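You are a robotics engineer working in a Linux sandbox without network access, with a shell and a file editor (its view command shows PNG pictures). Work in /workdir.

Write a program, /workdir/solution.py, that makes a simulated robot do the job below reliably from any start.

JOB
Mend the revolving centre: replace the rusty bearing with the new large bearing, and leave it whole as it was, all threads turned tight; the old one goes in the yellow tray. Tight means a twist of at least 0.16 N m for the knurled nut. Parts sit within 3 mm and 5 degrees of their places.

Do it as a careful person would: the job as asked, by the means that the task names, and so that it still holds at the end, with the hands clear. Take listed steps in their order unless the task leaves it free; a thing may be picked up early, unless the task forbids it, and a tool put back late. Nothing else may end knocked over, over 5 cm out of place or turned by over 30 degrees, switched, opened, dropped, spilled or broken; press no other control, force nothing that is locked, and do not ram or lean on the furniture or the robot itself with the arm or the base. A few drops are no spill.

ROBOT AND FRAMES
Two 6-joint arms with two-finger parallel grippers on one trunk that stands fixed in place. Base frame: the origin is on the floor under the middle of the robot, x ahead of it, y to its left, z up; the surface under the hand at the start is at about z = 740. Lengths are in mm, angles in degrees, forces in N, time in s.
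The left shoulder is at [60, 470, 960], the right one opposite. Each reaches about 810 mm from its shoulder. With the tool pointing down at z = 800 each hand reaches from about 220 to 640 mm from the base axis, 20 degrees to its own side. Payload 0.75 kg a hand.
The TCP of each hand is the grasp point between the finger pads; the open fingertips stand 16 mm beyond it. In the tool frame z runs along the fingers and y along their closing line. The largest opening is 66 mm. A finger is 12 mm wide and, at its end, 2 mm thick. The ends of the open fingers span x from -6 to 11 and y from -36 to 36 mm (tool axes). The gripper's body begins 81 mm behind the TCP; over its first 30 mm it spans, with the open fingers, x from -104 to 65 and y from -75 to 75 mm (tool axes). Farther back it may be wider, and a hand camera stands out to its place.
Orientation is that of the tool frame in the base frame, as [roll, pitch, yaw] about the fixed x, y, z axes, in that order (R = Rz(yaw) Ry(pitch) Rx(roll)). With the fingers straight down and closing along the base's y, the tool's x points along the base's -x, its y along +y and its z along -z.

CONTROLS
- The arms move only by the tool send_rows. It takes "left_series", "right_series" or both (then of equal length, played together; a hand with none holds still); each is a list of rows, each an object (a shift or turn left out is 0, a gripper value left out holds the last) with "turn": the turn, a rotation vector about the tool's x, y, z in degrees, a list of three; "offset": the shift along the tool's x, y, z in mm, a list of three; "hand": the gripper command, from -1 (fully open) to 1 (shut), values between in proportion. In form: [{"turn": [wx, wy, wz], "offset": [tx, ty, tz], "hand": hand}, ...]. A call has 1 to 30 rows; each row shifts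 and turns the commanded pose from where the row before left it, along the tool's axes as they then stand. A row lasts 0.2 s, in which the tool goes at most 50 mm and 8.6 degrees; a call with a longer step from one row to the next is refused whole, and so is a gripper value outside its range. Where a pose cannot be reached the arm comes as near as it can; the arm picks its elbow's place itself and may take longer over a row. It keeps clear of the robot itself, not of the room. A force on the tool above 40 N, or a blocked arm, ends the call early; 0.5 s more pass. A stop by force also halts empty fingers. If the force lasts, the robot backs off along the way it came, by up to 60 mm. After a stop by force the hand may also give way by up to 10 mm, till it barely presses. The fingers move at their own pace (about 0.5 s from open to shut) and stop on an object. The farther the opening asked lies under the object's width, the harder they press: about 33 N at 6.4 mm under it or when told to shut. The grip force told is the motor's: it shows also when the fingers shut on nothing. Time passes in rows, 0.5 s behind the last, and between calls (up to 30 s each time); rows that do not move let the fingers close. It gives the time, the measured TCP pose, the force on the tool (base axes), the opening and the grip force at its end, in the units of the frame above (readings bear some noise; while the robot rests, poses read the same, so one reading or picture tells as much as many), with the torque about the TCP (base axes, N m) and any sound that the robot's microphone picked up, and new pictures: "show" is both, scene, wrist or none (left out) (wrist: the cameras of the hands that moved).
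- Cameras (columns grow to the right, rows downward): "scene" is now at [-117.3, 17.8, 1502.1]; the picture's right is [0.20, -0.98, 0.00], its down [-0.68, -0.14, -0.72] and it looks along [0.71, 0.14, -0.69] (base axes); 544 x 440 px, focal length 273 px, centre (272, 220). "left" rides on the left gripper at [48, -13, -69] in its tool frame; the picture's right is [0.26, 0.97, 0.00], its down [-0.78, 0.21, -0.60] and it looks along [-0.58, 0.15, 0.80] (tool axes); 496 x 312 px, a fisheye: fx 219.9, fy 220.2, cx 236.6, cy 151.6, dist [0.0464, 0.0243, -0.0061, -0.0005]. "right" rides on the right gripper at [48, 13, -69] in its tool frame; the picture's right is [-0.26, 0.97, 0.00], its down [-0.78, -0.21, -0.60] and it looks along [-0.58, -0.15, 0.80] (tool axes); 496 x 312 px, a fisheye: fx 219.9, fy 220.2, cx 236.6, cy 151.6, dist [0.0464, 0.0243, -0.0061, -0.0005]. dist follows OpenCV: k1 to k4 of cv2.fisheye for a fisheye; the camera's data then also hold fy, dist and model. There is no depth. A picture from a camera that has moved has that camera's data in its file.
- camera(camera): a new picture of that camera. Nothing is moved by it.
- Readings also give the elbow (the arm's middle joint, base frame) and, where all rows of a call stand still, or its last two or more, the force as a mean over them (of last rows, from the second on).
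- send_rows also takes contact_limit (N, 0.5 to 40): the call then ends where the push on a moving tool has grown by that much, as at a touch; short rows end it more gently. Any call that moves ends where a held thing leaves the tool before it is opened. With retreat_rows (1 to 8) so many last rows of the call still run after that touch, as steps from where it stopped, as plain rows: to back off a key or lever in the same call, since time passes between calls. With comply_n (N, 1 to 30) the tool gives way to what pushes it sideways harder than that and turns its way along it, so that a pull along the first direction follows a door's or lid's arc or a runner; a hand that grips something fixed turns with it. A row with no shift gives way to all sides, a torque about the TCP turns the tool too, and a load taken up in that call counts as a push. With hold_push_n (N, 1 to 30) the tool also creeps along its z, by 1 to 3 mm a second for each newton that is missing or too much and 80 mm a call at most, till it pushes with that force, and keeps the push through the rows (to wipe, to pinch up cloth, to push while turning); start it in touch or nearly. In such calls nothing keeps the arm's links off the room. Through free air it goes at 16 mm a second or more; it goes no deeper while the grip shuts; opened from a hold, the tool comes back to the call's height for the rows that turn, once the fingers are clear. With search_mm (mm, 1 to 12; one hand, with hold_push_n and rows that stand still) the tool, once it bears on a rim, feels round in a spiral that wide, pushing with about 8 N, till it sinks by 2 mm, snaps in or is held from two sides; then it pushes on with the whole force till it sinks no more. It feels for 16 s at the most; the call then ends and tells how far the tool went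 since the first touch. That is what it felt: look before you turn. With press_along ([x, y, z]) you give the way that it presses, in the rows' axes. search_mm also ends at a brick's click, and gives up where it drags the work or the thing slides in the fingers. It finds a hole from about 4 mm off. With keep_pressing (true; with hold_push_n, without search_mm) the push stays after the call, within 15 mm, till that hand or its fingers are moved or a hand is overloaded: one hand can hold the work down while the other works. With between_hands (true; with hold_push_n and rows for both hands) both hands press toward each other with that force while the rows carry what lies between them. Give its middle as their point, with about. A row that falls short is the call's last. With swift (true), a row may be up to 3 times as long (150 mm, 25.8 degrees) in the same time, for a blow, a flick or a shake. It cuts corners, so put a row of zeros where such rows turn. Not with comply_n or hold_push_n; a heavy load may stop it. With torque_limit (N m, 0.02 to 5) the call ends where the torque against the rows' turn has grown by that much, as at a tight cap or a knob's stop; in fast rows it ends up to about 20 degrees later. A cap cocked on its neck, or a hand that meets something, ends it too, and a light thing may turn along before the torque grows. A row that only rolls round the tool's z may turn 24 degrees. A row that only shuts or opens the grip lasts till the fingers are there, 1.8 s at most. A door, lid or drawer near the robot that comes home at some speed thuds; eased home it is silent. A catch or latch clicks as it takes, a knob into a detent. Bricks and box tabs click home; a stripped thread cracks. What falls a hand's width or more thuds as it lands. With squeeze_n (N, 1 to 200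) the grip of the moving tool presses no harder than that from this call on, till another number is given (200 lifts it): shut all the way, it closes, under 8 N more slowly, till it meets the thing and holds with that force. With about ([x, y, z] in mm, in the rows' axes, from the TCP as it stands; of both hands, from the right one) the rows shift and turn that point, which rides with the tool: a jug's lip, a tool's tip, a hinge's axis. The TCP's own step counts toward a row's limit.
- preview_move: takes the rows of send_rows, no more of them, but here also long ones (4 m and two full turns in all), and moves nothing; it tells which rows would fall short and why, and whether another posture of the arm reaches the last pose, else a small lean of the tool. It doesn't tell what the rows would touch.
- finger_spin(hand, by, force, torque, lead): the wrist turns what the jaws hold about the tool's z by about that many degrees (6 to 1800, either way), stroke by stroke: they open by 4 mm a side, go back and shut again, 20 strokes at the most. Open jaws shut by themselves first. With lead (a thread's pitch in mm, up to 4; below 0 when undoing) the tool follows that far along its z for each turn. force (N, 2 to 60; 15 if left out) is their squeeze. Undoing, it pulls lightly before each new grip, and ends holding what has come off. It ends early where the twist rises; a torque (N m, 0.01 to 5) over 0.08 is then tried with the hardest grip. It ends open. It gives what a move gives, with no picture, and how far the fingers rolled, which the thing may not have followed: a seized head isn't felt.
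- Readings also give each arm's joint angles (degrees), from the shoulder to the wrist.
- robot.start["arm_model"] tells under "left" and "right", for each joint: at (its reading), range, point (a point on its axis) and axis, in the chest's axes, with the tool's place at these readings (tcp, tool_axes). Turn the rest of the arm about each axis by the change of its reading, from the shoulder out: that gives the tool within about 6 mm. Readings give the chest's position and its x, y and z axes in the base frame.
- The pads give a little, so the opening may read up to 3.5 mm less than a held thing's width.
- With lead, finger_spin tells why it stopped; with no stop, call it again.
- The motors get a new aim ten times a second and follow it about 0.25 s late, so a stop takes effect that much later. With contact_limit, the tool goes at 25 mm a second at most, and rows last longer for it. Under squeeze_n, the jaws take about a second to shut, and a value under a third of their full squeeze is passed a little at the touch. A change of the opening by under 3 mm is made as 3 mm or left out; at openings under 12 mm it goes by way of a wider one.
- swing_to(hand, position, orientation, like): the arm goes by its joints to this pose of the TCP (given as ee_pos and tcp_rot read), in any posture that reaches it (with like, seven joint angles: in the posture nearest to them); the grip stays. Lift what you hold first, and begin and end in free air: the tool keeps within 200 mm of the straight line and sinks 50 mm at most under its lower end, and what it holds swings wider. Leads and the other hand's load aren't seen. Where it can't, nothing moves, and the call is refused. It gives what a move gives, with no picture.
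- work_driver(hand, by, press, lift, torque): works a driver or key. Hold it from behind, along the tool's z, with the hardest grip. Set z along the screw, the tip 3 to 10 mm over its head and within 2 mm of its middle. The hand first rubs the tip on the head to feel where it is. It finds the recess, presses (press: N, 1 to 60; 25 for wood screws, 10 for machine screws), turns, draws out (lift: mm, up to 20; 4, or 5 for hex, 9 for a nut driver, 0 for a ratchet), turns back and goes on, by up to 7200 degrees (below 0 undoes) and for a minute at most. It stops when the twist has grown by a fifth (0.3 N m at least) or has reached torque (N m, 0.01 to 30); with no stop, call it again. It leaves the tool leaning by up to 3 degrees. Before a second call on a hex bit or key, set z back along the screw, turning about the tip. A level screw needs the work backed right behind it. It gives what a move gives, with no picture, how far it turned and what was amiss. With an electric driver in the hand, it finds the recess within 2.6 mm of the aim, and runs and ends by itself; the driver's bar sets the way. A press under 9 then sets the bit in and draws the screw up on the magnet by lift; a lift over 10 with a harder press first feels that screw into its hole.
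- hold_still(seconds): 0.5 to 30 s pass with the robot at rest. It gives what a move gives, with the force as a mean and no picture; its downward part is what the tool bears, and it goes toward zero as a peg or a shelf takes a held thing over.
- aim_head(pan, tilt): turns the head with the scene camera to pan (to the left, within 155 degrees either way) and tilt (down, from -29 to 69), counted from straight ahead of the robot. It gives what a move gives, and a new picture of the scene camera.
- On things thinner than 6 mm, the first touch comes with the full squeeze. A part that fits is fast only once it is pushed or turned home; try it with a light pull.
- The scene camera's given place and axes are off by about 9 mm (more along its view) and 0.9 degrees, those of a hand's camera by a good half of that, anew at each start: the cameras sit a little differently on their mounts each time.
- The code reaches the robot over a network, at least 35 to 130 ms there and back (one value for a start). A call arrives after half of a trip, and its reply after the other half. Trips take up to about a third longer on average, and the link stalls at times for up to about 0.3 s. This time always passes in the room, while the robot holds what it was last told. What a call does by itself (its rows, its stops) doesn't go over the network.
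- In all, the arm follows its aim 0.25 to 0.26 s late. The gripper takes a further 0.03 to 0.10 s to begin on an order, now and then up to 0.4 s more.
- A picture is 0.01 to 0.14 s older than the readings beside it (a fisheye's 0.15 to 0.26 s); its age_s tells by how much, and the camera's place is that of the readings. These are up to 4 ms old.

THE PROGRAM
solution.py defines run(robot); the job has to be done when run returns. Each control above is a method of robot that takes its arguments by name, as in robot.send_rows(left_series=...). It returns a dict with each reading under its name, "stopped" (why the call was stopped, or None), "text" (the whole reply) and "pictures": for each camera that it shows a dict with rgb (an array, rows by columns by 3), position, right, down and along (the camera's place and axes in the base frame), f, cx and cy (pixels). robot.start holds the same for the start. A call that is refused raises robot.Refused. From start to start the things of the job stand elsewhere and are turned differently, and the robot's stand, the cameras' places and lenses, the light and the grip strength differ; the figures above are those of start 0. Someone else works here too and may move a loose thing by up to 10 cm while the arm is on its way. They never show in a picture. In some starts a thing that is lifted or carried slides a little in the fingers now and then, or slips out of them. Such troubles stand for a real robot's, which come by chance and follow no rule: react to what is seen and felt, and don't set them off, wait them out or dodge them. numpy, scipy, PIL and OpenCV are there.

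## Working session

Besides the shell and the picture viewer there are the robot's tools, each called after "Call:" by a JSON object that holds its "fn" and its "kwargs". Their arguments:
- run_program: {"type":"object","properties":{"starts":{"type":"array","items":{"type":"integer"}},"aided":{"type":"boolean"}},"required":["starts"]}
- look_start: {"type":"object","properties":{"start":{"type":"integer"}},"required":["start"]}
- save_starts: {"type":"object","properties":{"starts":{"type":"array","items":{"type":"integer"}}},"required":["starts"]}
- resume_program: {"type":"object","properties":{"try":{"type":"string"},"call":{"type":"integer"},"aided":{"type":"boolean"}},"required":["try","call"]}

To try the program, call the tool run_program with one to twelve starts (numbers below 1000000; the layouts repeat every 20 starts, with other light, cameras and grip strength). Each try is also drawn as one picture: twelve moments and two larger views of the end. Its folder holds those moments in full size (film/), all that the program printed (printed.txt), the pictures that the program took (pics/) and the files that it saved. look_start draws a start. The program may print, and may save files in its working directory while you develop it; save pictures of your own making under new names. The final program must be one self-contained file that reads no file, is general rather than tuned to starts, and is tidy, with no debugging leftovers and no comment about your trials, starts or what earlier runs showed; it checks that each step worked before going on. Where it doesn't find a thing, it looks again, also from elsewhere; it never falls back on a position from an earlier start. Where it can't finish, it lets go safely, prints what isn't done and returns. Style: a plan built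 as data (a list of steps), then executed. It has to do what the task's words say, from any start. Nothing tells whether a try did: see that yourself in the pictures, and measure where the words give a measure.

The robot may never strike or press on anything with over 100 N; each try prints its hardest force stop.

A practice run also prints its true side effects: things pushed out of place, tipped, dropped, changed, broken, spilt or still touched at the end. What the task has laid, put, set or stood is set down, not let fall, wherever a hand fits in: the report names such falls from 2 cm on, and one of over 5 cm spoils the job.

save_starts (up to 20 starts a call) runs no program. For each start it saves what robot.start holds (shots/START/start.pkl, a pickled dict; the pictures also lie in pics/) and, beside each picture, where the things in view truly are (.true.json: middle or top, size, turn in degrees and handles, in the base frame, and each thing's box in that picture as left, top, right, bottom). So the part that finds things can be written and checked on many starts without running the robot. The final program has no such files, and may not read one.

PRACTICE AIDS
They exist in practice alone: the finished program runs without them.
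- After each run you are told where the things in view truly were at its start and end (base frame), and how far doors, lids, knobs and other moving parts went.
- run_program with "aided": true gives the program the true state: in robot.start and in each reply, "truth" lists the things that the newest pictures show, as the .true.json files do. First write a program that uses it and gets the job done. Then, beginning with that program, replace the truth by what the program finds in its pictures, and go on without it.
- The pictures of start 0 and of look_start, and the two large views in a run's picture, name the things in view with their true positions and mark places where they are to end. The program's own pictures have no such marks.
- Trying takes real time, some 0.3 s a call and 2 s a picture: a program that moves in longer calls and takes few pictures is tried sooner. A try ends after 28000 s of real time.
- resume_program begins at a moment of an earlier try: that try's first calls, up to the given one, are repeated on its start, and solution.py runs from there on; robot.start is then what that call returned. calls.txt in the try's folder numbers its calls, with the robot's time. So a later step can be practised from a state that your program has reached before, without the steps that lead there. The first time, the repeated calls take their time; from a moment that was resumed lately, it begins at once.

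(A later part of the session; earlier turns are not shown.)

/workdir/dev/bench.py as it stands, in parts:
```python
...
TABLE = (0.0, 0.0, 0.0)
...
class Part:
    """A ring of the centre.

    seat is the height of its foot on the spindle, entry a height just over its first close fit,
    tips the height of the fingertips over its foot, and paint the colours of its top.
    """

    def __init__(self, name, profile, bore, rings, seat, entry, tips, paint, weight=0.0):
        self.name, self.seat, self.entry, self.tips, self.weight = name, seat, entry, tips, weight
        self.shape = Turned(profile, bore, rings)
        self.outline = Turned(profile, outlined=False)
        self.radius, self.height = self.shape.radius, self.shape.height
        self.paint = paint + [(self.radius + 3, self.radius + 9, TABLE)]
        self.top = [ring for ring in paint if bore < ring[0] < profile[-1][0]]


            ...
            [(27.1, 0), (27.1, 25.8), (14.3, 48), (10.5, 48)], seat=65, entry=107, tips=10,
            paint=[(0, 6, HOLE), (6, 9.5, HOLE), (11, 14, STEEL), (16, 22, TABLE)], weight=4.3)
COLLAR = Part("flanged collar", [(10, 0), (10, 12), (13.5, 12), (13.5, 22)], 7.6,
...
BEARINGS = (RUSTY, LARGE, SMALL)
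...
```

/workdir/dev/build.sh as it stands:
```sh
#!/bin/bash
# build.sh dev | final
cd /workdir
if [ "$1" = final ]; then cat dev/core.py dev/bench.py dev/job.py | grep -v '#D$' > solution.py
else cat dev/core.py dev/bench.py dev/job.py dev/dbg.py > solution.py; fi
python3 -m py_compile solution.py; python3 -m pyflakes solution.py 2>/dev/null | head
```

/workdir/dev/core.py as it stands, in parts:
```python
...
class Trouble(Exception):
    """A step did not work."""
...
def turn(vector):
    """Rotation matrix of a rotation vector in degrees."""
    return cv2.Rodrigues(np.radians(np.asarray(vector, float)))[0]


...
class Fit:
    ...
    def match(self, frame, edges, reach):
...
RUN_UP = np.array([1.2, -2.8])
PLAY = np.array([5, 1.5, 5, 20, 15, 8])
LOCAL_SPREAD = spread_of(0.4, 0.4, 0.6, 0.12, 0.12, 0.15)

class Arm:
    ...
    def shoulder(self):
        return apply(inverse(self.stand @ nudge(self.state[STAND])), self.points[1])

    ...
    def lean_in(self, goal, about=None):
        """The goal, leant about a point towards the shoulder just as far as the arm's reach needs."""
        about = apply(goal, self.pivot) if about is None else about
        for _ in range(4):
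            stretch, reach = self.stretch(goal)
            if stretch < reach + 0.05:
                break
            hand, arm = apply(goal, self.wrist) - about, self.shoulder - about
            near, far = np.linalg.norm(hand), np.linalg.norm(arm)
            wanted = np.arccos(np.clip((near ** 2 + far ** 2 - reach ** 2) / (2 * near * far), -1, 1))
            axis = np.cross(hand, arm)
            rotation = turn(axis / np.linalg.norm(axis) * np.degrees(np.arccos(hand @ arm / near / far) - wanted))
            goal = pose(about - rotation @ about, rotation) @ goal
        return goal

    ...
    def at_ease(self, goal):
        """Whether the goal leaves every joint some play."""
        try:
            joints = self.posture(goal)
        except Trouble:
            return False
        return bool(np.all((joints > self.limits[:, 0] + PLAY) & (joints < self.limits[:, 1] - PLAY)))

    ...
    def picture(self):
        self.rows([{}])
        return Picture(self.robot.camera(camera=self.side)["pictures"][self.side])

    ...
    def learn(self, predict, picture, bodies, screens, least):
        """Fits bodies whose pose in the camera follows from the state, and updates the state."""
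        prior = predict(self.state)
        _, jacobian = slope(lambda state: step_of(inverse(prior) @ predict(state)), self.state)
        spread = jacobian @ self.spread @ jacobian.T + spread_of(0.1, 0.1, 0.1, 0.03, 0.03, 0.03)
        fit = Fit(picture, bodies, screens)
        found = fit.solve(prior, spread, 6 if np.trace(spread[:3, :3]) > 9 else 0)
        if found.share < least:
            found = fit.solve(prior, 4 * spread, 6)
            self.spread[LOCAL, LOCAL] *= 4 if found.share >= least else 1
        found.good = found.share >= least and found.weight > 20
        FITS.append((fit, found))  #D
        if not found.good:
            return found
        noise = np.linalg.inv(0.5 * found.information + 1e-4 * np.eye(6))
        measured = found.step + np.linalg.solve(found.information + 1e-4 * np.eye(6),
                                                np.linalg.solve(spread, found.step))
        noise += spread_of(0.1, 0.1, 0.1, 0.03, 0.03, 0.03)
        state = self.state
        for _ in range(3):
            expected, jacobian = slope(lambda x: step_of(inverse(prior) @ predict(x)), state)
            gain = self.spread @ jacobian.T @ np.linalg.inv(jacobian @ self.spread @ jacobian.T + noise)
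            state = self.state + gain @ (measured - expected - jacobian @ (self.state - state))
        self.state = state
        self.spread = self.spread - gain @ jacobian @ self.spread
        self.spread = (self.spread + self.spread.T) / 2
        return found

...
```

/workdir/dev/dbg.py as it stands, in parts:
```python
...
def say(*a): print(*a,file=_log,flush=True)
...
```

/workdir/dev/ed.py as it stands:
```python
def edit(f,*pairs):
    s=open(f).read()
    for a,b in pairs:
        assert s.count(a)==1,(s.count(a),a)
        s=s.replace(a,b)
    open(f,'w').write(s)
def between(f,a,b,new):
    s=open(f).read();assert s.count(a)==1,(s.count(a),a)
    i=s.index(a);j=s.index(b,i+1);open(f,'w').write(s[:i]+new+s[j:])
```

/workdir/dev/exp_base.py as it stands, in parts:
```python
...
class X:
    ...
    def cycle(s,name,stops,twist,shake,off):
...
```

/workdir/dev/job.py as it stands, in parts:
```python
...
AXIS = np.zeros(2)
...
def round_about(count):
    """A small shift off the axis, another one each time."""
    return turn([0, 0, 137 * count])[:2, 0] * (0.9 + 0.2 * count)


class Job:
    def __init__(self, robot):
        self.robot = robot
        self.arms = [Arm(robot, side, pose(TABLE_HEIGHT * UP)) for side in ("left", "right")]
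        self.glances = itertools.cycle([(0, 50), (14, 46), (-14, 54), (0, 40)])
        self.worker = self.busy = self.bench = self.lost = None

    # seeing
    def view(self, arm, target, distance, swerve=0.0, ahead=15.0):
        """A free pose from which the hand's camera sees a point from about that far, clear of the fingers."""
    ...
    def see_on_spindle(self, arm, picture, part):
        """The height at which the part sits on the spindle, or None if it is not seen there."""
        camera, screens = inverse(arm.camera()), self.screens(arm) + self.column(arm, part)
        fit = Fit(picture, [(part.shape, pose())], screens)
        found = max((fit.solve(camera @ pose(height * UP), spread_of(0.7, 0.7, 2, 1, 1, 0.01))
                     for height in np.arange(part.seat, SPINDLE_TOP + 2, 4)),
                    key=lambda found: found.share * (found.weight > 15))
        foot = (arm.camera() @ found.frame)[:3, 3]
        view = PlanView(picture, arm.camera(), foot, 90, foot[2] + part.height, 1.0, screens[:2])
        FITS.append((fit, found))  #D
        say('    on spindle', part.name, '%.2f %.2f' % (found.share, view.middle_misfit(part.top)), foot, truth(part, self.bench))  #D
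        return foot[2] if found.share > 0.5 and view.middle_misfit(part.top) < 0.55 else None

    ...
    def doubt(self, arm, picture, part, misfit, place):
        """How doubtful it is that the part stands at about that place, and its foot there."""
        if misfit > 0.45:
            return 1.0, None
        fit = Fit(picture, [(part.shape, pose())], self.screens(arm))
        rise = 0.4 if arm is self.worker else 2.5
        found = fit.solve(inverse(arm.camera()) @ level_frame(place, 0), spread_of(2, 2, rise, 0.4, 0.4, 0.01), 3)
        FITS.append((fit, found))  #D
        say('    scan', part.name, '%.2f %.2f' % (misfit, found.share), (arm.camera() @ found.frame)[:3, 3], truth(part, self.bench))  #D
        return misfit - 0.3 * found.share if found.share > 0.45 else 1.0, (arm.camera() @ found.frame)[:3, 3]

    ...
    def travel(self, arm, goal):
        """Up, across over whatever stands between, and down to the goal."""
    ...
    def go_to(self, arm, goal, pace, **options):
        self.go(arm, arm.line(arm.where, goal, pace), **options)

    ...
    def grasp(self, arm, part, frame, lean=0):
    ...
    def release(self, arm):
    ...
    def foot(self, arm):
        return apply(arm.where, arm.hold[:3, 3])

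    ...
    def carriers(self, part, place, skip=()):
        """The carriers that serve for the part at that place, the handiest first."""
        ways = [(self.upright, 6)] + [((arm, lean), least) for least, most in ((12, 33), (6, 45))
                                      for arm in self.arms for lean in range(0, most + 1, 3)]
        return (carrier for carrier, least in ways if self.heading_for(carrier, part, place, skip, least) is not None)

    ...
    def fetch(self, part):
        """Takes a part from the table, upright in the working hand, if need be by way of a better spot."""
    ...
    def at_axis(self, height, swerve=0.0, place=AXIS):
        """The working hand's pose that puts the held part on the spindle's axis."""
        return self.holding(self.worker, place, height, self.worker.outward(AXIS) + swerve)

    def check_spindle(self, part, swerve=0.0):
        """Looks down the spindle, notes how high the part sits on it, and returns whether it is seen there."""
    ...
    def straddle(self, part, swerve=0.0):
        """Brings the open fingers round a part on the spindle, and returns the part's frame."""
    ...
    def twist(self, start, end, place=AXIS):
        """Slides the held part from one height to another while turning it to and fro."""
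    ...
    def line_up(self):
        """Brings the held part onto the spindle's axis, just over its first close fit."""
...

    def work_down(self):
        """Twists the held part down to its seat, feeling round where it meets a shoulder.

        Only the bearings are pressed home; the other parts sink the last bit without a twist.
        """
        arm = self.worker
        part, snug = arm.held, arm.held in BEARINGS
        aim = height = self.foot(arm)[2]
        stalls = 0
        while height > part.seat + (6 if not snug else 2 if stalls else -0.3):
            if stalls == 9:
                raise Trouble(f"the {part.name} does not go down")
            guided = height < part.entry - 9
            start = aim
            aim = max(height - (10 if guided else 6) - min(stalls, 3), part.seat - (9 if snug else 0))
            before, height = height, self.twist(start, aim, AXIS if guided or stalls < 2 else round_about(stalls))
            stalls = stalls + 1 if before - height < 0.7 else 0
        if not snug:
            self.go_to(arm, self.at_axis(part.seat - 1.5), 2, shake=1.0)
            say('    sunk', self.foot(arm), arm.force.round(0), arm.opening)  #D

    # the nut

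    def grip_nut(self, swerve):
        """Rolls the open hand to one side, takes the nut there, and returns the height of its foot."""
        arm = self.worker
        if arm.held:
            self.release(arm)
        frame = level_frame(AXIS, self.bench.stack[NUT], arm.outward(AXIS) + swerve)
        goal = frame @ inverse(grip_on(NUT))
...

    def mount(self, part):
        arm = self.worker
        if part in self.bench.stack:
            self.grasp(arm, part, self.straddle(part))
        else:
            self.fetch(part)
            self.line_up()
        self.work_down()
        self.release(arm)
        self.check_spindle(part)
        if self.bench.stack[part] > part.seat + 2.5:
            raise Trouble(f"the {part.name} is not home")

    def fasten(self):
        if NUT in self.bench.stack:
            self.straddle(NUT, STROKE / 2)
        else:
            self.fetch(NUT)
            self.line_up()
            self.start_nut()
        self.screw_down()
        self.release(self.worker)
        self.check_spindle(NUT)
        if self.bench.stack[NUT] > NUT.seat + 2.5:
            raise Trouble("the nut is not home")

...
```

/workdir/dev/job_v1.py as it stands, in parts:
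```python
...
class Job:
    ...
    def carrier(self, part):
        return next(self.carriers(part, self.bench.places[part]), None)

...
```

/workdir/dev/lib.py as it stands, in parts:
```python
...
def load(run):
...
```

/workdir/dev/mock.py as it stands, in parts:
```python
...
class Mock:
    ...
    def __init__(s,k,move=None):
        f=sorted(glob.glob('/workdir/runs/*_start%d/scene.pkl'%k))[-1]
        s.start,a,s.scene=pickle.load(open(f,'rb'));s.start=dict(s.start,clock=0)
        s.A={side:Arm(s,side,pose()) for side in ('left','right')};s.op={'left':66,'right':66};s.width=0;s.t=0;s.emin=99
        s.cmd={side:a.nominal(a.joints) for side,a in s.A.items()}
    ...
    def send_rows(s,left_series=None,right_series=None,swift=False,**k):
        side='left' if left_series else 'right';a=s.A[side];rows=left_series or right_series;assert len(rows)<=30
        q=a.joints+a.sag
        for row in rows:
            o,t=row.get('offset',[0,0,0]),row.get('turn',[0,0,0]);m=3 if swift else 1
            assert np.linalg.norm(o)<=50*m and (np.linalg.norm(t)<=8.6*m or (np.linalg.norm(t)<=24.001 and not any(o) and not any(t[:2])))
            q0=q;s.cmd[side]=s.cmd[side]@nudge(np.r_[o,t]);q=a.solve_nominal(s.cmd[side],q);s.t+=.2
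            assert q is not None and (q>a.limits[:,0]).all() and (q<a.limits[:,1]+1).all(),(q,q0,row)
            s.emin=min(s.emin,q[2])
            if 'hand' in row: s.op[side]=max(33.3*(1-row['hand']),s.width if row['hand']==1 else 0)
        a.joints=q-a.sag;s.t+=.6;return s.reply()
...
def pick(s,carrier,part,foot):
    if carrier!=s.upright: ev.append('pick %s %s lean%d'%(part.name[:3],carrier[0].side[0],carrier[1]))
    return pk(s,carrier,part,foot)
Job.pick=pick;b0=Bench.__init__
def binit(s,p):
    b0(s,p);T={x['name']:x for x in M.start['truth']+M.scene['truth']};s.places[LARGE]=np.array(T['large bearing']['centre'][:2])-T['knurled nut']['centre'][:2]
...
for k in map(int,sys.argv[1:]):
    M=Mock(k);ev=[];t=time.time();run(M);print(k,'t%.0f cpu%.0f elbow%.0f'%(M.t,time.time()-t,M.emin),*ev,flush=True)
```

```bash
cd /workdir; cat > dev/an7.py <<'E'
import glob,re,sys,numpy as np
np.set_printoptions(precision=2,suppress=True,linewidth=170)
D={}
for f in [x for a in sys.argv[1:] for x in glob.glob('runs/%s_*/log.txt'%a)]:
    for l in open(f):
        m=re.match(r'\s+scan (.*?) ([\d.]+) ([\d.]+) \[(.*?)\] \[(.*?)\] t(\d+)',l)
        if m:
            a,b=np.array(m[4].split(),float),np.array(m[5].split(),float)
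            D.setdefault(m[1],[]).append((float(m[2]),float(m[3]),np.linalg.norm(a[:2]-b[:2]),int(m[6])))
for k,v in D.items():
    v=np.array(v);t=v[v[:,2]<10];f=v[v[:,2]>=14]
    print(k,len(t),len(f))
    print('  true: misfit',np.percentile(t[:,0],[50,90,98,100]),'share',np.percentile(t[:,1],[0,2,10,50]),'score',np.percentile(t[:,0]-.3*t[:,1],[50,90,98,100]))
    s=f[:,0]-.3*f[:,1];o=np.argsort(s)[:6]
    print('  false best',[tuple(x) for x in f[o][:,:2].round(2).tolist()],s[o],'max share',np.sort(f[:,1])[-4:])
E
python3 dev/an7.py 017 021
```

```text
knurled nut 186 15
  true: misfit [0.27 0.36 0.43 0.44] share [0.67 0.7  0.75 0.82] score [0.02 0.12 0.18 0.2 ]
  false best [(0.3, 0.29), (0.4, 0.46), (0.38, 0.38), (0.38, 0.37), (0.43, 0.53), (0.44, 0.54)] [0.21 0.26 0.27 0.27 0.27 0.28] max share [0.51 0.53 0.54 0.57]
large bearing 97 64
  true: misfit [0.25 0.35 0.43 0.44] share [0.48 0.56 0.72 0.82] score [0.   0.13 0.2  0.27]
  false best [(0.39, 0.43), (0.39, 0.41), (0.38, 0.37), (0.41, 0.43), (0.42, 0.38), (0.42, 0.36)] [0.26 0.27 0.27 0.28 0.31 0.31] max share [0.39 0.41 0.43 0.43]
flanged collar 153 149
  true: misfit [0.15 0.28 0.41 0.43] share [0.38 0.66 0.74 0.8 ] score [-0.08  0.03  0.18  0.32]
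  false best [(0.24, 0.38), (0.23, 0.33), (0.26, 0.4), (0.28, 0.43), (0.26, 0.36), (0.26, 0.36)] [0.13 0.13 0.14 0.15 0.15 0.15] max share [0.71 0.74 0.79 0.81]
cone head 91 429
  true: misfit [0.2  0.34 0.42 0.45] share [0.33 0.38 0.42 0.61] score [0.04 0.14 0.24 0.27]
  false best [(0.23, 0.21), (0.23, 0.21), (0.23, 0.2), (0.23, 0.19), (0.22, 0.15), (0.24, 0.21)] [0.17 0.17 0.17 0.17 0.17 0.18] max share [0.33 0.34 0.34 0.38]
brass spacer 26 76
  true: misfit [0.28 0.34 0.42 0.45] share [0.66 0.67 0.68 0.79] score [0.05 0.11 0.19 0.2 ]
  false best [(0.43, 0.18), (0.43, 0.13), (0.45, 0.19), (0.43, 0.11), (0.43, 0.1), (0.43, 0.09)] [0.38 0.39 0.39 0.4  0.4  0.4 ] max share [0.11 0.13 0.18 0.19]
rusty bearing 27 1
  true: misfit [0.13 0.17 0.22 0.26] share [0.73 0.74 0.78 0.81] score [-0.11 -0.07 -0.02  0.02]
  false best [(0.43, 0.35)] [0.33] max share [0.35]
small bearing 57 19
  true: misfit [0.19 0.43 0.45 0.45] share [0.6  0.63 0.66 0.79] score [-0.05  0.22  0.23  0.24]
  false best [(0.39, 0.63), (0.42, 0.64), (0.44, 0.69), (0.42, 0.6), (0.43, 0.6), (0.44, 0.57)] [0.2  0.23 0.23 0.24 0.25 0.27] max share [0.6  0.63 0.64 0.69]
```

```bash
cd /workdir; cat > dev/an8.py <<'E'
import glob,re,sys,numpy as np
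np.set_printoptions(precision=2,suppress=True,linewidth=170)
D={};H={};S={}
for f in [x for a in sys.argv[1:] for x in glob.glob('runs/%s_*/log.txt'%a)]:
    step=0;held=None
    for l in open(f):
        if l.startswith('STEP'): step=int(l.split()[1]);n=0
        m=re.match(r'\s+on spindle (.*?) ([\d.]+) ([\d.]+) \[(.*?)\] \[(.*?)\] t(\d+)',l)
        if m:
            a,b=np.array(m[4].split(),float),np.array(m[5].split(),float)
            D.setdefault(m[1],[]).append((float(m[2]),float(m[3]),a[2]-b[2],int(m[6]),b[2]))
        m=re.match(r'\s+held ([\d.]+) ',l)
        if m: H.setdefault(step,[]).append(float(m[1]))
        if l.startswith('    twist'): S.setdefault(step,{}).setdefault(f,0);S[step][f]+=1
for k,v in D.items():
    v=np.array(v);v=v[v[:,3]<8]
    print(k,len(v),'share',np.percentile(v[:,0],[0,5,50]),'misfit',np.percentile(v[:,1],[50,95,100]),'dz',np.percentile(v[:,2],[0,5,50,95,100]))
for k,v in sorted(H.items()): print('held step',k,len(v),np.percentile(v,[0,5,50]),'twists',np.percentile(list(S[k].values()),[0,50,90,100]) if k in S else '')
E
python3 dev/an8.py 017 021; awk '/^STEP 4 /,/^STEP 5/' runs/021_start54/log.txt | cut -c1-150
```

```text
knurled nut 42 share [0.83 0.86 0.89] misfit [0.17 0.28 0.37] dz [-1.9  -1.7  -1.   -0.31  0.2 ]
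flanged collar 43 share [0.53 0.57 0.65] misfit [0.12 0.17 0.24] dz [-1.6  -1.45  0.9   2.    2.2 ]
cone head 41 share [0.67 0.7  0.76] misfit [0.19 0.22 0.32] dz [-0.5 -0.3  0.5  1.2  1.2]
small bearing 44 share [0.7  0.73 0.81] misfit [0.27 0.31 0.36] dz [-1.   -0.58  0.2   1.39  1.9 ]
brass spacer 44 share [0.73 0.81 0.92] misfit [0.38 0.44 0.47] dz [-1.   -0.69 -0.2   0.28  0.4 ]
rusty bearing 23 share [0.61 0.62 0.71] misfit [0.24 0.28 0.29] dz [-1.3 -1.3 -0.7 -0.3  1.7]
large bearing 21 share [0.83 0.84 0.87] misfit [0.33 0.36 0.39] dz [-0.8 -0.6 -0.1  0.5  1.9]
held step 1 255 [0.65 0.7  0.77] twists 
held step 2 23 [0.56 0.59 0.65] twists [2. 2. 3. 4.]
held step 3 23 [0.46 0.47 0.55] twists [4.  5.  5.8 6. ]
held step 4 23 [0.63 0.65 0.75] twists [3.  5.  5.8 8. ]
held step 5 23 [0.63 0.7  0.84] twists [4. 5. 5. 6.]
held step 6 40 [0.55 0.58 0.65] twists [ 5.  6.  7. 10.]
held step 7 28 [0.65 0.68 0.76] twists [ 7. 10. 12. 21.]
held step 8 21 [0.73 0.73 0.79] twists [4. 7. 8. 8.]
held step 9 23 [0.69 0.7  0.77] twists [ 7.  8. 12. 14.]
held step 10 22 [0.54 0.55 0.64] twists [ 4.   7.  10.1 15. ]
held step 11 18 [0.56 0.58 0.63] twists [1.  4.  5.6 7. ]
held step 12 190 [0.72 0.77 0.9 ] twists 
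STEP 4 take off the small bearing call 170 t284 cpu5 [-0.  -1.2 -0.8  0.1 -0.   0. ]
   v23 call 174 t290
    on spindle small bearing 0.88 0.28 [-0.   0.1 92.2] [ 0.   0.  92.5] t0
    settle [0.3 0.2 0.9] 4
  grasp small bearing 31.0 [ 1.5  0.  16.1]
    twist 92.6->106.6 [0. 0.] [-0.6  0.1 97. ] [ 4. -2. -5.] 30.6
    twist 106.6->111.0 [0. 0.] [ -1.2   0.6 100.4] [ 6. -5. -4.] 30.6
    twist 111.0->114.4 [0. 0.] [ -1.3   0.8 104.9] [ 2. -1. -8.] 30.6
    twist 114.4->118.9 [0. 0.] [ -1.5   0.8 109.6] [ 1.  0. -8.] 30.6
    twist 118.9->123.6 [0. 0.] [ -1.3   0.8 114.6] [ 0. -0. -7.] 30.6
    twist 123.6->128.6 [0. 0.] [ -1.7   0.4 123.6] [-3.  3. -2.] 30.6
    STOP stopped in row 8 (left hand): the held thing left the tool; the commanded pose is now the measured one [-5.  4. -3.]
    twist 128.6->137.6 [0. 0.] [ -0.3  -0.3 132.7] [-5.  4. -3.] 9.4
    GRIP small bearing 9.4 [ -0.3  -0.3 132.7]
TROUBLE remove the small bearing has left the fingers
   v24 call 194 t334
    on spindle small bearing 0.52 0.48 [ -0.2   0.  116.4] [  1.   -1.  117.5] t17
   v25 call 198 t337
    on spindle small bearing 0.51 0.48 [ -0.2   0.2 116.5] [  1.   -1.  117.5] t17
    settle [ 0.  -0.5  0.2] 1
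  grasp small bearing 30.6 [ 1.7  0.  16. ]
    twist 116.5->130.5 [0. 0.] [ -1.3  -0.7 127.5] [-1.  0. -0.] 30.6
   v26 call 206 t354
    scan large bearing 0.44 0.03 [ -13.7 -126.3    0. ] [-111.    0.    0.] t0
    scan knurled nut 0.20 0.89 [-96.6  81.   -0.1] [-96.  80.   0.] t0
    scan flanged collar 0.15 0.82 [-51.  127.5  -0.1] [-50. 126.   0.] t0
    scan flanged collar 0.45 0.15 [-70.5 118.3   0.1] [-50. 126.   0.] t0
    scan cone head 0.26 0.19 [-76.5 114.1   0.1] [-143.  142.    0.] t0
   v27 call 209 t358
    held 0.75 [-0.2  0.1  0.9 -0.6 17.   0. ] truth [-158.    45.    25.5] t16 est [-159.5   46.    25.4] hold [ 0.1  0.1 -1.9]
  down small bearing [-158.8   45.4    1.4] 0 8 [-2.  2.  8.]
STEP 5 take off the brass spacer call 214 t367 cpu7 [ 0.  -1.  -1.   0.   0.2 -0.1]
```

```bash
cd /workdir; python3 - <<'E'
import sys;sys.path.insert(0,'dev')
from ed import *
edit('dev/core.py',
("PLAY = np.array([5, 1.5, 5, 20, 15, 8])\n","PLAY = np.array([[5, 5], [1.5, 1.5], [5, 5], [100, 100], [32, 12], [8, 8]])\n"),
("(joints > self.limits[:, 0] + PLAY) & (joints < self.limits[:, 1] - PLAY)","(joints > self.limits[:, 0] + PLAY[:, 0]) & (joints < self.limits[:, 1] - PLAY[:, 1])"),
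("""            wanted = np.arccos(np.clip((near ** 2 + far ** 2 - reach ** 2) / (2 * near * far), -1, 1))
            axis = np.cross(hand, arm)
            rotation = turn(axis / np.linalg.norm(axis) * np.degrees(np.arccos(hand @ arm / near / far) - wanted))
""","""            wanted = np.arccos(np.clip((near ** 2 + far ** 2 - reach ** 2) / (2 * near * far), -1, 1))
            axis = np.cross(hand, arm)
            size = np.linalg.norm(axis) + 1e-9
            rotation = turn(axis / size * np.degrees(np.arctan2(size, hand @ arm) - wanted))
"""))
edit('dev/job.py',
("""        ways = [(self.upright, 6)] + [((arm, lean), least) for least, most in ((12, 33), (6, 45))
                                      for arm in self.arms for lean in range(0, most + 1, 3)]
""","""        ways = [(self.upright, 6)] + [((arm, lean), least) for least, most in ((12, 33), (6, 45))
                                      for lean in range(0, most + 1, 3) for arm in self.arms]
"""),
("found.share > 0.45 else 1.0,","found.share > part.crisp else 1.0,"),
("return foot[2] if found.share > 0.5 and","return foot[2] if found.share > 0.45 and"),
("""        for _ in range(3):
            self.travel(arm, self.view(arm, np.r_[place, part.height], 140))
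""","""        for _ in range(3):
            self.travel(arm, self.view(arm, np.r_[place, part.height], 140, next(self.swerves)))
"""),
("""        self.worker = self.busy = self.bench = self.lost = None
""","""        self.swerves = itertools.cycle([0, 20, -20])
        self.worker = self.busy = self.bench = self.lost = None
"""))
between('dev/job.py','    def work_down(self):','    # the nut','''    def work_down(self, press):
        """Twists the held part down the spindle, feeling round where it meets a shoulder.

        With press it is twisted onto its seat, else it is only lowered the last bit.
        """
        arm = self.worker
        part = arm.held
        lowest = part.seat + (7 if not press else -9 if part in BEARINGS else 0)
        aim = height = self.foot(arm)[2]
        stalls = 0
        while height > max(lowest + 4, part.seat + (2 if stalls else -0.3)):
            guided = height < part.entry - 9
            if stalls == (3 if guided and part not in BEARINGS else 9):
                raise Trouble(f"the {part.name} does not go down")
            start, aim = aim, max(height - (10 if guided else 6) - min(stalls, 3), lowest)
            before, height = height, self.twist(start, aim, AXIS if guided or stalls < 2 else round_about(stalls))
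            stalls = stalls + 1 if before - height < 0.7 else 0
        if height > part.seat + 3:
            self.go_to(arm, self.at_axis(part.seat + 2), 2)
            say('    sunk', self.foot(arm), arm.force.round(0), arm.opening)  #D

''')
between('dev/job.py','    def mount(self, part):','    def fasten','''    def mount(self, part):
        arm, stack = self.worker, self.bench.stack
        if part not in stack:
            self.fetch(part)
            self.line_up()
            self.work_down(press=part in BEARINGS)
            self.release(arm)
        if self.check_spindle(part) and stack[part] == part.seat:
            return
        self.grasp(arm, part, self.straddle(part))
        self.work_down(press=True)
        self.release(arm)
        self.check_spindle(part)
        if stack[part] > part.seat + 4:
            raise Trouble(f"the {part.name} is not home")

''')
edit('dev/bench.py',
("""    tips the height of the fingertips over its foot, and paint the colours of its top.
""","""    tips the height of the fingertips over its foot, paint the colours of its top,
    and crisp the least share of its edges that shows in a picture.
"""),
("tips, paint, weight=0.0):\n        self.name, self.seat, self.entry, self.tips, self.weight = name, seat, entry, tips, weight\n",
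 "tips, paint, weight=0.0, crisp=0.45):\n        self.name, self.seat, self.entry, self.tips = name, seat, entry, tips\n        self.weight, self.crisp = weight, crisp\n"),
("(16, 22, TABLE)], weight=4.3)","(16, 22, TABLE)], weight=4.3, crisp=0.3)"))
edit('dev/mock.py',
("""        f=sorted(glob.glob('/workdir/runs/*_start%d/scene.pkl'%k))[-1]
        s.start,a,s.scene=pickle.load(open(f,'rb'));s.start=dict(s.start,clock=0)
""","""        if k<30: s.start,a,s.scene=pickle.load(open(sorted(glob.glob('/workdir/runs/*_start%d/scene.pkl'%k))[-1],'rb'))
        else:
            d=pickle.load(open(sorted(glob.glob('/workdir/runs/01[5-7]_start%d/log.pkl'%k))[-1],'rb'));s.start=d['start'];s.scene=[r for n,name,kk,r in d['log'] if name=='camera'][0]
        s.start=dict(s.start,clock=0)
"""),
("""    if carrier!=s.upright: ev.append('pick %s %s lean%d'%(part.name[:3],carrier[0].side[0],carrier[1]))
    return pk(s,carrier,part,foot)
""","""    pk(s,carrier,part,foot)
    if carrier!=s.upright: ev.append('PICK %s %s lean%d j45 %s'%(part.name[:3],carrier[0].side[0],carrier[1],carrier[0].joints[3:5].round()))
"""),
("s.emin=min(s.emin,q[2])","s.emin=min(s.emin,q[2]);s.j5=min(getattr(s,'j5',999),q[4])"),
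("elbow%.0f'%(M.t,time.time()-t,M.emin)","elbow%.0f j5 %.0f'%(M.t,time.time()-t,M.emin,M.j5)"))
E
bash dev/build.sh dev; nproc; (for k in $(seq 20 39); do echo $k; done) | xargs -P 4 -n 1 python3 dev/mock.py 2>&1 | sed -E 's/(knu|fla|con|sma|bra)>[lr]\[[^]]*\] //g' | sort | cut -c1-230
```

```text
2
20 t1079 cpu35 elbow24 j5 32 rus>l[-184 -104] PICK rus r lean0 j45 [-0. 76.] rus>r[ -78 -252] PICK lar l lean27 j45 [-0. 46.] lar>l[-88 184] fla>l[-56 120]
21 t698 cpu14 elbow25 j5 27 rus>l[ -92 -120] PICK lar l lean9 j45 [ 2. 67.] lar>l[-190   64]
22 t750 cpu14 elbow25 j5 32 rus>l[-138  -63] PICK lar l lean30 j45 [-22.  50.] lar>l[-10 196]
23 t701 cpu12 elbow25 j5 26 rus>l[-151 -155] PICK lar l lean3 j45 [-0. 74.] lar>l[ 30 126]
24 t636 cpu19 elbow25 j5 27 rus>l[ -53 -187]
25 t974 cpu25 elbow24 j5 30 rus>l[-220  -30] PICK rus r lean0 j45 [-0. 72.] rus>r[-148 -194] PICK lar l lean24 j45 [-12.  53.] lar>l[-188   82] fla>l[-60 130]
26 t1012 cpu19 elbow24 j5 33 rus>l[-190  -24] PICK rus r lean0 j45 [-0. 78.] rus>r[  15 -182] fla>l[-46 136]
27 t772 cpu16 elbow24 j5 29 rus>l[-130  -72] PICK rus r lean0 j45 [-0. 76.] rus>r[-107 -270]
28 t688 cpu20 elbow24 j5 26 rus>l[-140 -118] PICK rus r lean0 j45 [-0. 76.] rus>r[ -20 -332]
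29 t1038 cpu28 elbow24 j5 31 rus>r[-146    8] PICK rus r lean3 j45 [-0. 56.] rus>r[ -88 -315] fla>r[ -34 -136]
30 t697 cpu21 elbow24 j5 27 rus>l[-106  -94] PICK rus r lean0 j45 [-0. 76.] rus>r[  16 -275]
31 t1054 cpu19 elbow24 j5 34 rus>l[-130  -50] PICK rus r lean0 j45 [-0. 60.] rus>r[ 128 -253] PICK lar r lean0 j45 [-0. 72.] lar>r[-130  -50] fla>l[-34 126]
32 t732 cpu14 elbow25 j5 29 rus>l[-102 -133] PICK lar l lean15 j45 [-0. 60.] lar>l[-92 176]
33 t687 cpu29 elbow24 j5 28 rus>l[-140 -162] PICK rus r lean0 j45 [-0. 58.] rus>r[   6 -320]
34 t1005 cpu19 elbow24 j5 31 rus>l[-102  -74] PICK rus r lean0 j45 [-0. 77.] rus>r[ -65 -268] fla>l[-54 134]
35 t627 cpu19 elbow25 j5 27 rus>l[ -44 -194]
36 t780 cpu14 elbow24 j5 29 rus>l[-106  -74] PICK rus r lean27 j45 [-0. 41.] rus>r[  94 -244]
37 t999 cpu15 elbow24 j5 30 rus>l[-114  -60] PICK rus r lean0 j45 [-0. 62.] rus>r[ -48 -180] fla>l[-50 132]
38 t686 cpu15 elbow24 j5 27 rus>l[-136 -106] PICK rus r lean0 j45 [-0. 76.] rus>r[  -2 -258]
39 t716 cpu21 elbow24 j5 26 rus>l[-194  -74] PICK rus r lean0 j45 [-0. 77.] rus>r[  62 -255]
mount: the brass spacer does not go down
mount: the brass spacer does not go down
mount: the brass spacer does not go down
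mount: the brass spacer does not go down
mount: the brass spacer does not go down
mount: the brass spacer does not go down
mount: the brass spacer does not go down
mount: the brass spacer does not go down
mount: the brass spacer does not go down
mount: the brass spacer does not go down
mount: the brass spacer does not go down
mount: the brass spacer does not go down
mount: the brass spacer does not go down
mount: the cone head does not go down
mount: the cone head does not go down
mount: the cone head does not go down
mount: the cone head does not go down
mount: the cone head does not go down
mount: the cone head does not go down
mount: the cone head does not go down
mount: the cone head does not go down
mount: the cone head does not go down
mount: the cone head does not go down
mount: the cone head does not go down
mount: the cone head does not go down
mount: the cone head does not go down
mount: the cone head does not go down
mount: the flanged collar does not go down
mount: the flanged collar does not go down
mount: the flanged collar does not go down
mount: the flanged collar does not go down
mount: the flanged collar does not go down
mount: the flanged collar does not go down
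mount: the flanged collar does not go down
mount: the flanged collar does not go down
mount: the flanged collar does not go down
mount: the flanged collar does not go down
mount: the flanged collar does not go down
mount: the flanged collar does not go down
mount: the flanged collar does not go down
mount: the flanged collar does not go down
mount: the flanged collar does not go down
mount: the flanged collar does not go down
mount: the flanged collar does not go down
mount: the flanged collar does not go down
mount: the flanged collar does not go down
mount: the flanged collar does not go down
mount: the flanged collar does not go down
mount: the flanged collar does not go down
mount: the flanged collar does not go down
mount: the flanged collar does not go down
mount: the flanged collar does not go down
mount: the flanged collar does not go down
mount: the flanged collar does not go down
mount: the flanged collar does not go down
mount: the flanged collar does not go down
mount: the flanged collar does not go down
mount: the flanged collar does not go down
mount: the flanged collar does not go down
not done: put back the flanged collar; screw the knurled nut tight
not done: put back the flanged collar; screw the knurled nut tight
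not done: put back the flanged collar; screw the knurled nut tight
not done: put back the flanged collar; screw the knurled nut tight
not done: put back the flanged collar; screw the knurled nut tight
not done: put back the flanged collar; screw the knurled nut tight
```

```bash
cd /workdir; python3 - <<'E'
import sys;sys.path.insert(0,'dev')
from ed import *
edit('dev/job.py',
("""        lowest = part.seat + (7 if not press else -9 if part in BEARINGS else 0)
""","""        lowest = part.seat + (-9 if press else 7)
"""),
("""        while height > max(lowest + 4, part.seat + (2 if stalls else -0.3)):
""","""        while height > part.seat + (14 if not press else 2 if stalls else -0.3):
"""),
("""        if height > part.seat + 3:
            self.go_to""","""        if not press:
            self.go_to"""))
E
bash dev/build.sh dev; for k in 20 25 29; do python3 dev/mock.py $k 2>&1 | cut -c1-200; done
```

```text
20 t825 cpu15 elbow24 j5 32 knu>l[-104   72] fla>l[-56 120] con>l[-136   -8] sma>l[-152  120] bra>l[-184   56] rus>l[-184 -104] PICK rus r lean0 j45 [-0. 76.] rus>r[ -78 -252] PICK lar l lean27 j45 [-
25 t782 cpu10 elbow24 j5 30 knu>l[-108   82] fla>l[-60 130] con>l[-140    2] sma>l[-140  146] bra>l[  4 130] rus>l[-220  -30] PICK rus r lean0 j45 [-0. 72.] rus>r[-148 -194] PICK lar l lean24 j45 [-12
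29 t786 cpu11 elbow24 j5 31 knu>r[ -98 -104] fla>r[ -34 -136] con>r[  46 -136] sma>r[-162  -72] bra>r[ -98 -168] rus>r[-146    8] PICK rus r lean3 j45 [-0. 56.] rus>r[ -88 -315]
```

Call:
{"fn": "run_program", "kwargs": {"starts": [61,63,64,66,68,77,78,71,72,75,60,62], "aided": true}}

```text
start 61: the program ran to its end; ended at 1064 s after 541 calls; force stops 0; side effects: none; picture: runs/022_start61/film.png
truly, at the start (base frame, mm): large bearing middle [531.0, 57.0, 745.0], turned 49.0 degrees; cone head middle [480.0, 140.0, 829.0], turned -90.0 degrees; flanged collar middle [480.0, 140.0, 852.0], turned -90.0 degrees; knurled nut middle [480.0, 140.0, 871.0], turned -90.0 degrees; scrap tray top [386.0, 19.0, 744.0], turned -157.0 degrees; yellow tray middle [386.0, 19.0, 752.0], turned -157.0 degrees; leaflet middle [731.0, 257.0, 873.0], turned -96.0 degrees
truly, at the end (base frame, mm): cone head middle [480.0, 140.0, 830.0], turned -91.0 degrees; flanged collar middle [480.0, 140.0, 853.0], turned -90.0 degrees; knurled nut middle [480.0, 140.0, 871.0], turned 37.0 degrees; rusty bearing middle [388.0, 19.0, 749.0], turned -107.0 degrees; scrap tray top [389.0, 21.0, 744.0], turned -157.0 degrees

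start 63: the program ran to its end; ended at 1017 s after 551 calls; force stops 0; side effects: none; picture: runs/022_start63/film.png
truly, at the start (base frame, mm): large bearing middle [481.0, 33.0, 745.0], turned -147.0 degrees; cone head middle [480.0, 140.0, 829.0], turned -90.0 degrees; knurled nut middle [480.0, 140.0, 871.0], turned -90.0 degrees; scrap tray top [328.0, -17.0, 744.0], turned 9.0 degrees; yellow tray middle [328.0, -17.0, 752.0], turned 9.0 degrees; leaflet middle [704.0, 113.0, 873.0], turned -106.0 degrees
truly, at the end (base frame, mm): cone head middle [480.0, 140.0, 830.0], turned -95.0 degrees; flanged collar middle [480.0, 140.0, 853.0], turned -92.0 degrees; knurled nut middle [480.0, 140.0, 871.0], turned 19.0 degrees; rusty bearing middle [330.0, -19.0, 749.0], turned -114.0 degrees; scrap tray top [328.0, -18.0, 744.0], turned 9.0 degrees
remove: the flanged collar has left the fingers

start 64: the program ran to its end; ended at 1019 s after 545 calls; force stops 0; side effects: none; picture: runs/022_start64/film.png
truly, at the start (base frame, mm): large bearing middle [364.0, 157.0, 745.0], turned -43.0 degrees; cone head middle [430.0, 140.0, 829.0], turned -90.0 degrees; flanged collar middle [430.0, 140.0, 852.0], turned -90.0 degrees; knurled nut middle [430.0, 140.0, 871.0], turned -90.0 degrees; scrap tray top [374.0, -47.0, 744.0], turned -109.0 degrees; yellow tray middle [374.0, -47.0, 752.0], turned -109.0 degrees
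truly, at the end (base frame, mm): cone head middle [430.0, 140.0, 830.0], turned -90.0 degrees; flanged collar middle [430.0, 140.0, 853.0], turned -90.0 degrees; knurled nut middle [430.0, 140.0, 871.0], turned 159.0 degrees; rusty bearing middle [376.0, -45.0, 749.0], turned -121.0 degrees; scrap tray top [374.0, -47.0, 744.0], turned -109.0 degrees

start 66: the program ran to its end; ended at 963 s after 524 calls; force stops 0; side effects: none; picture: runs/022_start66/film.png
truly, at the start (base frame, mm): large bearing middle [373.0, 86.0, 745.0], turned -1.0 degrees; cone head middle [480.0, 90.0, 829.0], turned -90.0 degrees; knurled nut middle [480.0, 90.0, 871.0], turned -90.0 degrees; scrap tray top [494.0, -94.0, 744.0], turned -102.0 degrees; yellow tray middle [494.0, -94.0, 752.0], turned -102.0 degrees
truly, at the end (base frame, mm): cone head middle [480.0, 90.0, 830.0], turned -90.0 degrees; flanged collar middle [480.0, 90.0, 853.0], turned -91.0 degrees; knurled nut middle [480.0, 90.0, 871.0], turned 141.0 degrees; rusty bearing middle [496.0, -92.0, 749.0], turned -134.0 degrees; scrap tray top [494.0, -94.0, 744.0], turned -102.0 degrees

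start 68: the program ran to its end; ended at 1123 s after 609 calls; force stops 0; side effects: none; picture: runs/022_start68/film.png
truly, at the start (base frame, mm): large bearing middle [438.0, 102.0, 745.0], turned -23.0 degrees; cone head middle [430.0, 190.0, 829.0], turned -90.0 degrees; flanged collar middle [430.0, 190.0, 852.0], turned -90.0 degrees; knurled nut middle [430.0, 190.0, 871.0], turned -90.0 degrees; scrap tray top [409.0, -144.0, 744.0], turned -55.0 degrees; yellow tray middle [409.0, -144.0, 752.0], turned -55.0 degrees
truly, at the end (base frame, mm): cone head middle [430.0, 190.0, 830.0], turned -93.0 degrees; flanged collar middle [430.0, 190.0, 853.0], turned -95.0 degrees; knurled nut middle [430.0, 190.0, 871.0], turned 136.0 degrees; rusty bearing middle [410.0, -141.0, 749.0], turned -140.0 degrees; scrap tray top [409.0, -144.0, 744.0], turned -55.0 degrees; yellow tray middle [409.0, -144.0, 752.0], turned -55.0 degrees
fasten: the fingers missed the knurled nut
fasten: the knurled nut has left the fingers

start 77: the program ran to its end; ended at 1002 s after 561 calls; force stops 0; side effects: none; picture: runs/022_start77/film.png
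truly, at the start (base frame, mm): large bearing middle [376.0, 112.0, 745.0], turned 72.0 degrees; cone head middle [430.0, 40.0, 829.0], turned -90.0 degrees; knurled nut middle [430.0, 40.0, 871.0], turned -90.0 degrees; scrap tray top [381.0, -143.0, 744.0], turned -61.0 degrees; yellow tray middle [381.0, -143.0, 752.0], turned -61.0 degrees
truly, at the end (base frame, mm): cone head middle [430.0, 40.0, 830.0], turned -90.0 degrees; flanged collar middle [430.0, 40.0, 853.0], turned -81.0 degrees; knurled nut middle [430.0, 40.0, 871.0], turned 22.0 degrees; rusty bearing middle [383.0, -137.0, 749.0], turned -117.0 degrees; scrap tray top [381.0, -143.0, 744.0], turned -61.0 degrees; yellow tray middle [381.0, -143.0, 752.0], turned -61.0 degrees
mount: the flanged collar has left the fingers

start 78: the program ran to its end; ended at 972 s after 532 calls; force stops 0; side effects: none; picture: runs/022_start78/film.png
truly, at the start (base frame, mm): large bearing middle [518.0, 160.0, 745.0], turned 96.0 degrees; cone head middle [430.0, 190.0, 829.0], turned -90.0 degrees; flanged collar middle [430.0, 190.0, 852.0], turned -90.0 degrees; knurled nut middle [430.0, 190.0, 871.0], turned -90.0 degrees; scrap tray top [429.0, -72.0, 744.0], turned -129.0 degrees; yellow tray middle [429.0, -72.0, 752.0], turned -129.0 degrees
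truly, at the end (base frame, mm): cone head middle [430.0, 189.0, 830.0], turned -91.0 degrees; flanged collar middle [430.0, 190.0, 853.0], turned -91.0 degrees; knurled nut middle [430.0, 190.0, 871.0], turned 155.0 degrees; rusty bearing middle [434.0, -68.0, 749.0], turned -137.0 degrees; scrap tray top [429.0, -71.0, 744.0], turned -129.0 degrees

start 71: the program ran to its end; ended at 1081 s after 586 calls; force stops 0; side effects: none; picture: runs/022_start71/film.png
truly, at the start (base frame, mm): large bearing middle [444.0, -50.0, 745.0], turned 169.0 degrees; cone head middle [430.0, 40.0, 829.0], turned -90.0 degrees; flanged collar middle [430.0, 40.0, 852.0], turned -90.0 degrees; knurled nut middle [430.0, 40.0, 871.0], turned -90.0 degrees; scrap tray top [554.0, -212.0, 744.0], turned -119.0 degrees; leaflet middle [645.0, 128.0, 873.0], turned -94.0 degrees; yellow tray middle [554.0, -212.0, 752.0], turned -119.0 degrees
truly, at the end (base frame, mm): cone head middle [430.0, 40.0, 830.0], turned -89.0 degrees; flanged collar middle [430.0, 40.0, 853.0], turned -89.0 degrees; knurled nut middle [430.0, 40.0, 871.0], turned 14.0 degrees; rusty bearing middle [555.0, -207.0, 749.0], turned -134.0 degrees; scrap tray top [555.0, -212.0, 744.0], turned -119.0 degrees; yellow tray middle [555.0, -212.0, 752.0], turned -119.0 degrees

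start 72: the program ran to its end; ended at 931 s after 515 calls; force stops 0; side effects: none; picture: runs/022_start72/film.png
truly, at the start (base frame, mm): large bearing middle [552.0, 65.0, 745.0], turned -41.0 degrees; cone head middle [530.0, 190.0, 829.0], turned -90.0 degrees; flanged collar middle [530.0, 190.0, 852.0], turned -90.0 degrees; knurled nut middle [530.0, 190.0, 871.0], turned -90.0 degrees; scrap tray top [426.0, 53.0, 744.0], turned 6.0 degrees; yellow tray middle [426.0, 53.0, 752.0], turned 6.0 degrees
truly, at the end (base frame, mm): cone head middle [531.0, 190.0, 830.0], turned -89.0 degrees; flanged collar middle [530.0, 190.0, 853.0], turned -89.0 degrees; knurled nut middle [530.0, 190.0, 871.0], turned 12.0 degrees; rusty bearing middle [431.0, 52.0, 749.0], turned -107.0 degrees; scrap tray top [428.0, 51.0, 744.0], turned 6.0 degrees

start 75: the program ran to its end; ended at 936 s after 515 calls; force stops 0; side effects: none; picture: runs/022_start75/film.png
truly, at the start (base frame, mm): large bearing middle [328.0, 136.0, 745.0], turned -54.0 degrees; cone head middle [430.0, 190.0, 829.0], turned -90.0 degrees; flanged collar middle [430.0, 190.0, 852.0], turned -90.0 degrees; knurled nut middle [430.0, 190.0, 871.0], turned -90.0 degrees; scrap tray top [379.0, -13.0, 744.0], turned -104.0 degrees; yellow tray middle [379.0, -13.0, 752.0], turned -104.0 degrees
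truly, at the end (base frame, mm): cone head middle [430.0, 190.0, 830.0], turned -93.0 degrees; flanged collar middle [430.0, 190.0, 853.0], turned -91.0 degrees; knurled nut middle [430.0, 190.0, 871.0], turned 16.0 degrees; rusty bearing middle [380.0, -10.0, 749.0], turned -111.0 degrees; scrap tray top [379.0, -13.0, 744.0], turned -104.0 degrees
mount: the brass spacer has shifted in the fingers

start 60: the program ran to its end; ended at 1037 s after 551 calls; force stops 0; side effects: none; picture: runs/022_start60/film.png
truly, at the start (base frame, mm): large bearing middle [541.0, 14.0, 745.0], turned 93.0 degrees; cone head middle [530.0, 140.0, 829.0], turned -90.0 degrees; knurled nut middle [530.0, 140.0, 871.0], turned -90.0 degrees; scrap tray top [451.0, -113.0, 744.0], turned -55.0 degrees; yellow tray middle [451.0, -113.0, 752.0], turned -55.0 degrees
truly, at the end (base frame, mm): cone head middle [530.0, 140.0, 830.0], turned -91.0 degrees; flanged collar middle [530.0, 140.0, 853.0], turned -90.0 degrees; knurled nut middle [530.0, 140.0, 871.0], turned 11.0 degrees; rusty bearing middle [454.0, -109.0, 749.0], turned -127.0 degrees; scrap tray top [453.0, -112.0, 744.0], turned -55.0 degrees

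start 62: the program ran to its end; ended at 975 s after 554 calls; force stops 0; side effects: none; picture: runs/022_start62/film.png
truly, at the start (base frame, mm): large bearing middle [568.0, 31.0, 745.0], turned -21.0 degrees; cone head middle [480.0, 90.0, 829.0], turned -90.0 degrees; flanged collar middle [480.0, 90.0, 852.0], turned -90.0 degrees; knurled nut middle [480.0, 90.0, 871.0], turned -90.0 degrees; scrap tray top [342.0, 26.0, 744.0], turned -27.0 degrees; yellow tray middle [342.0, 26.0, 752.0], turned -27.0 degrees
truly, at the end (base frame, mm): 
mount: the flanged collar has left the fingers
mount: the fingers missed the flanged collar
mount: the fingers missed the flanged collar
mount: the fingers missed the flanged collar
not done: put back the flanged collar; screw the knurled nut tight
```

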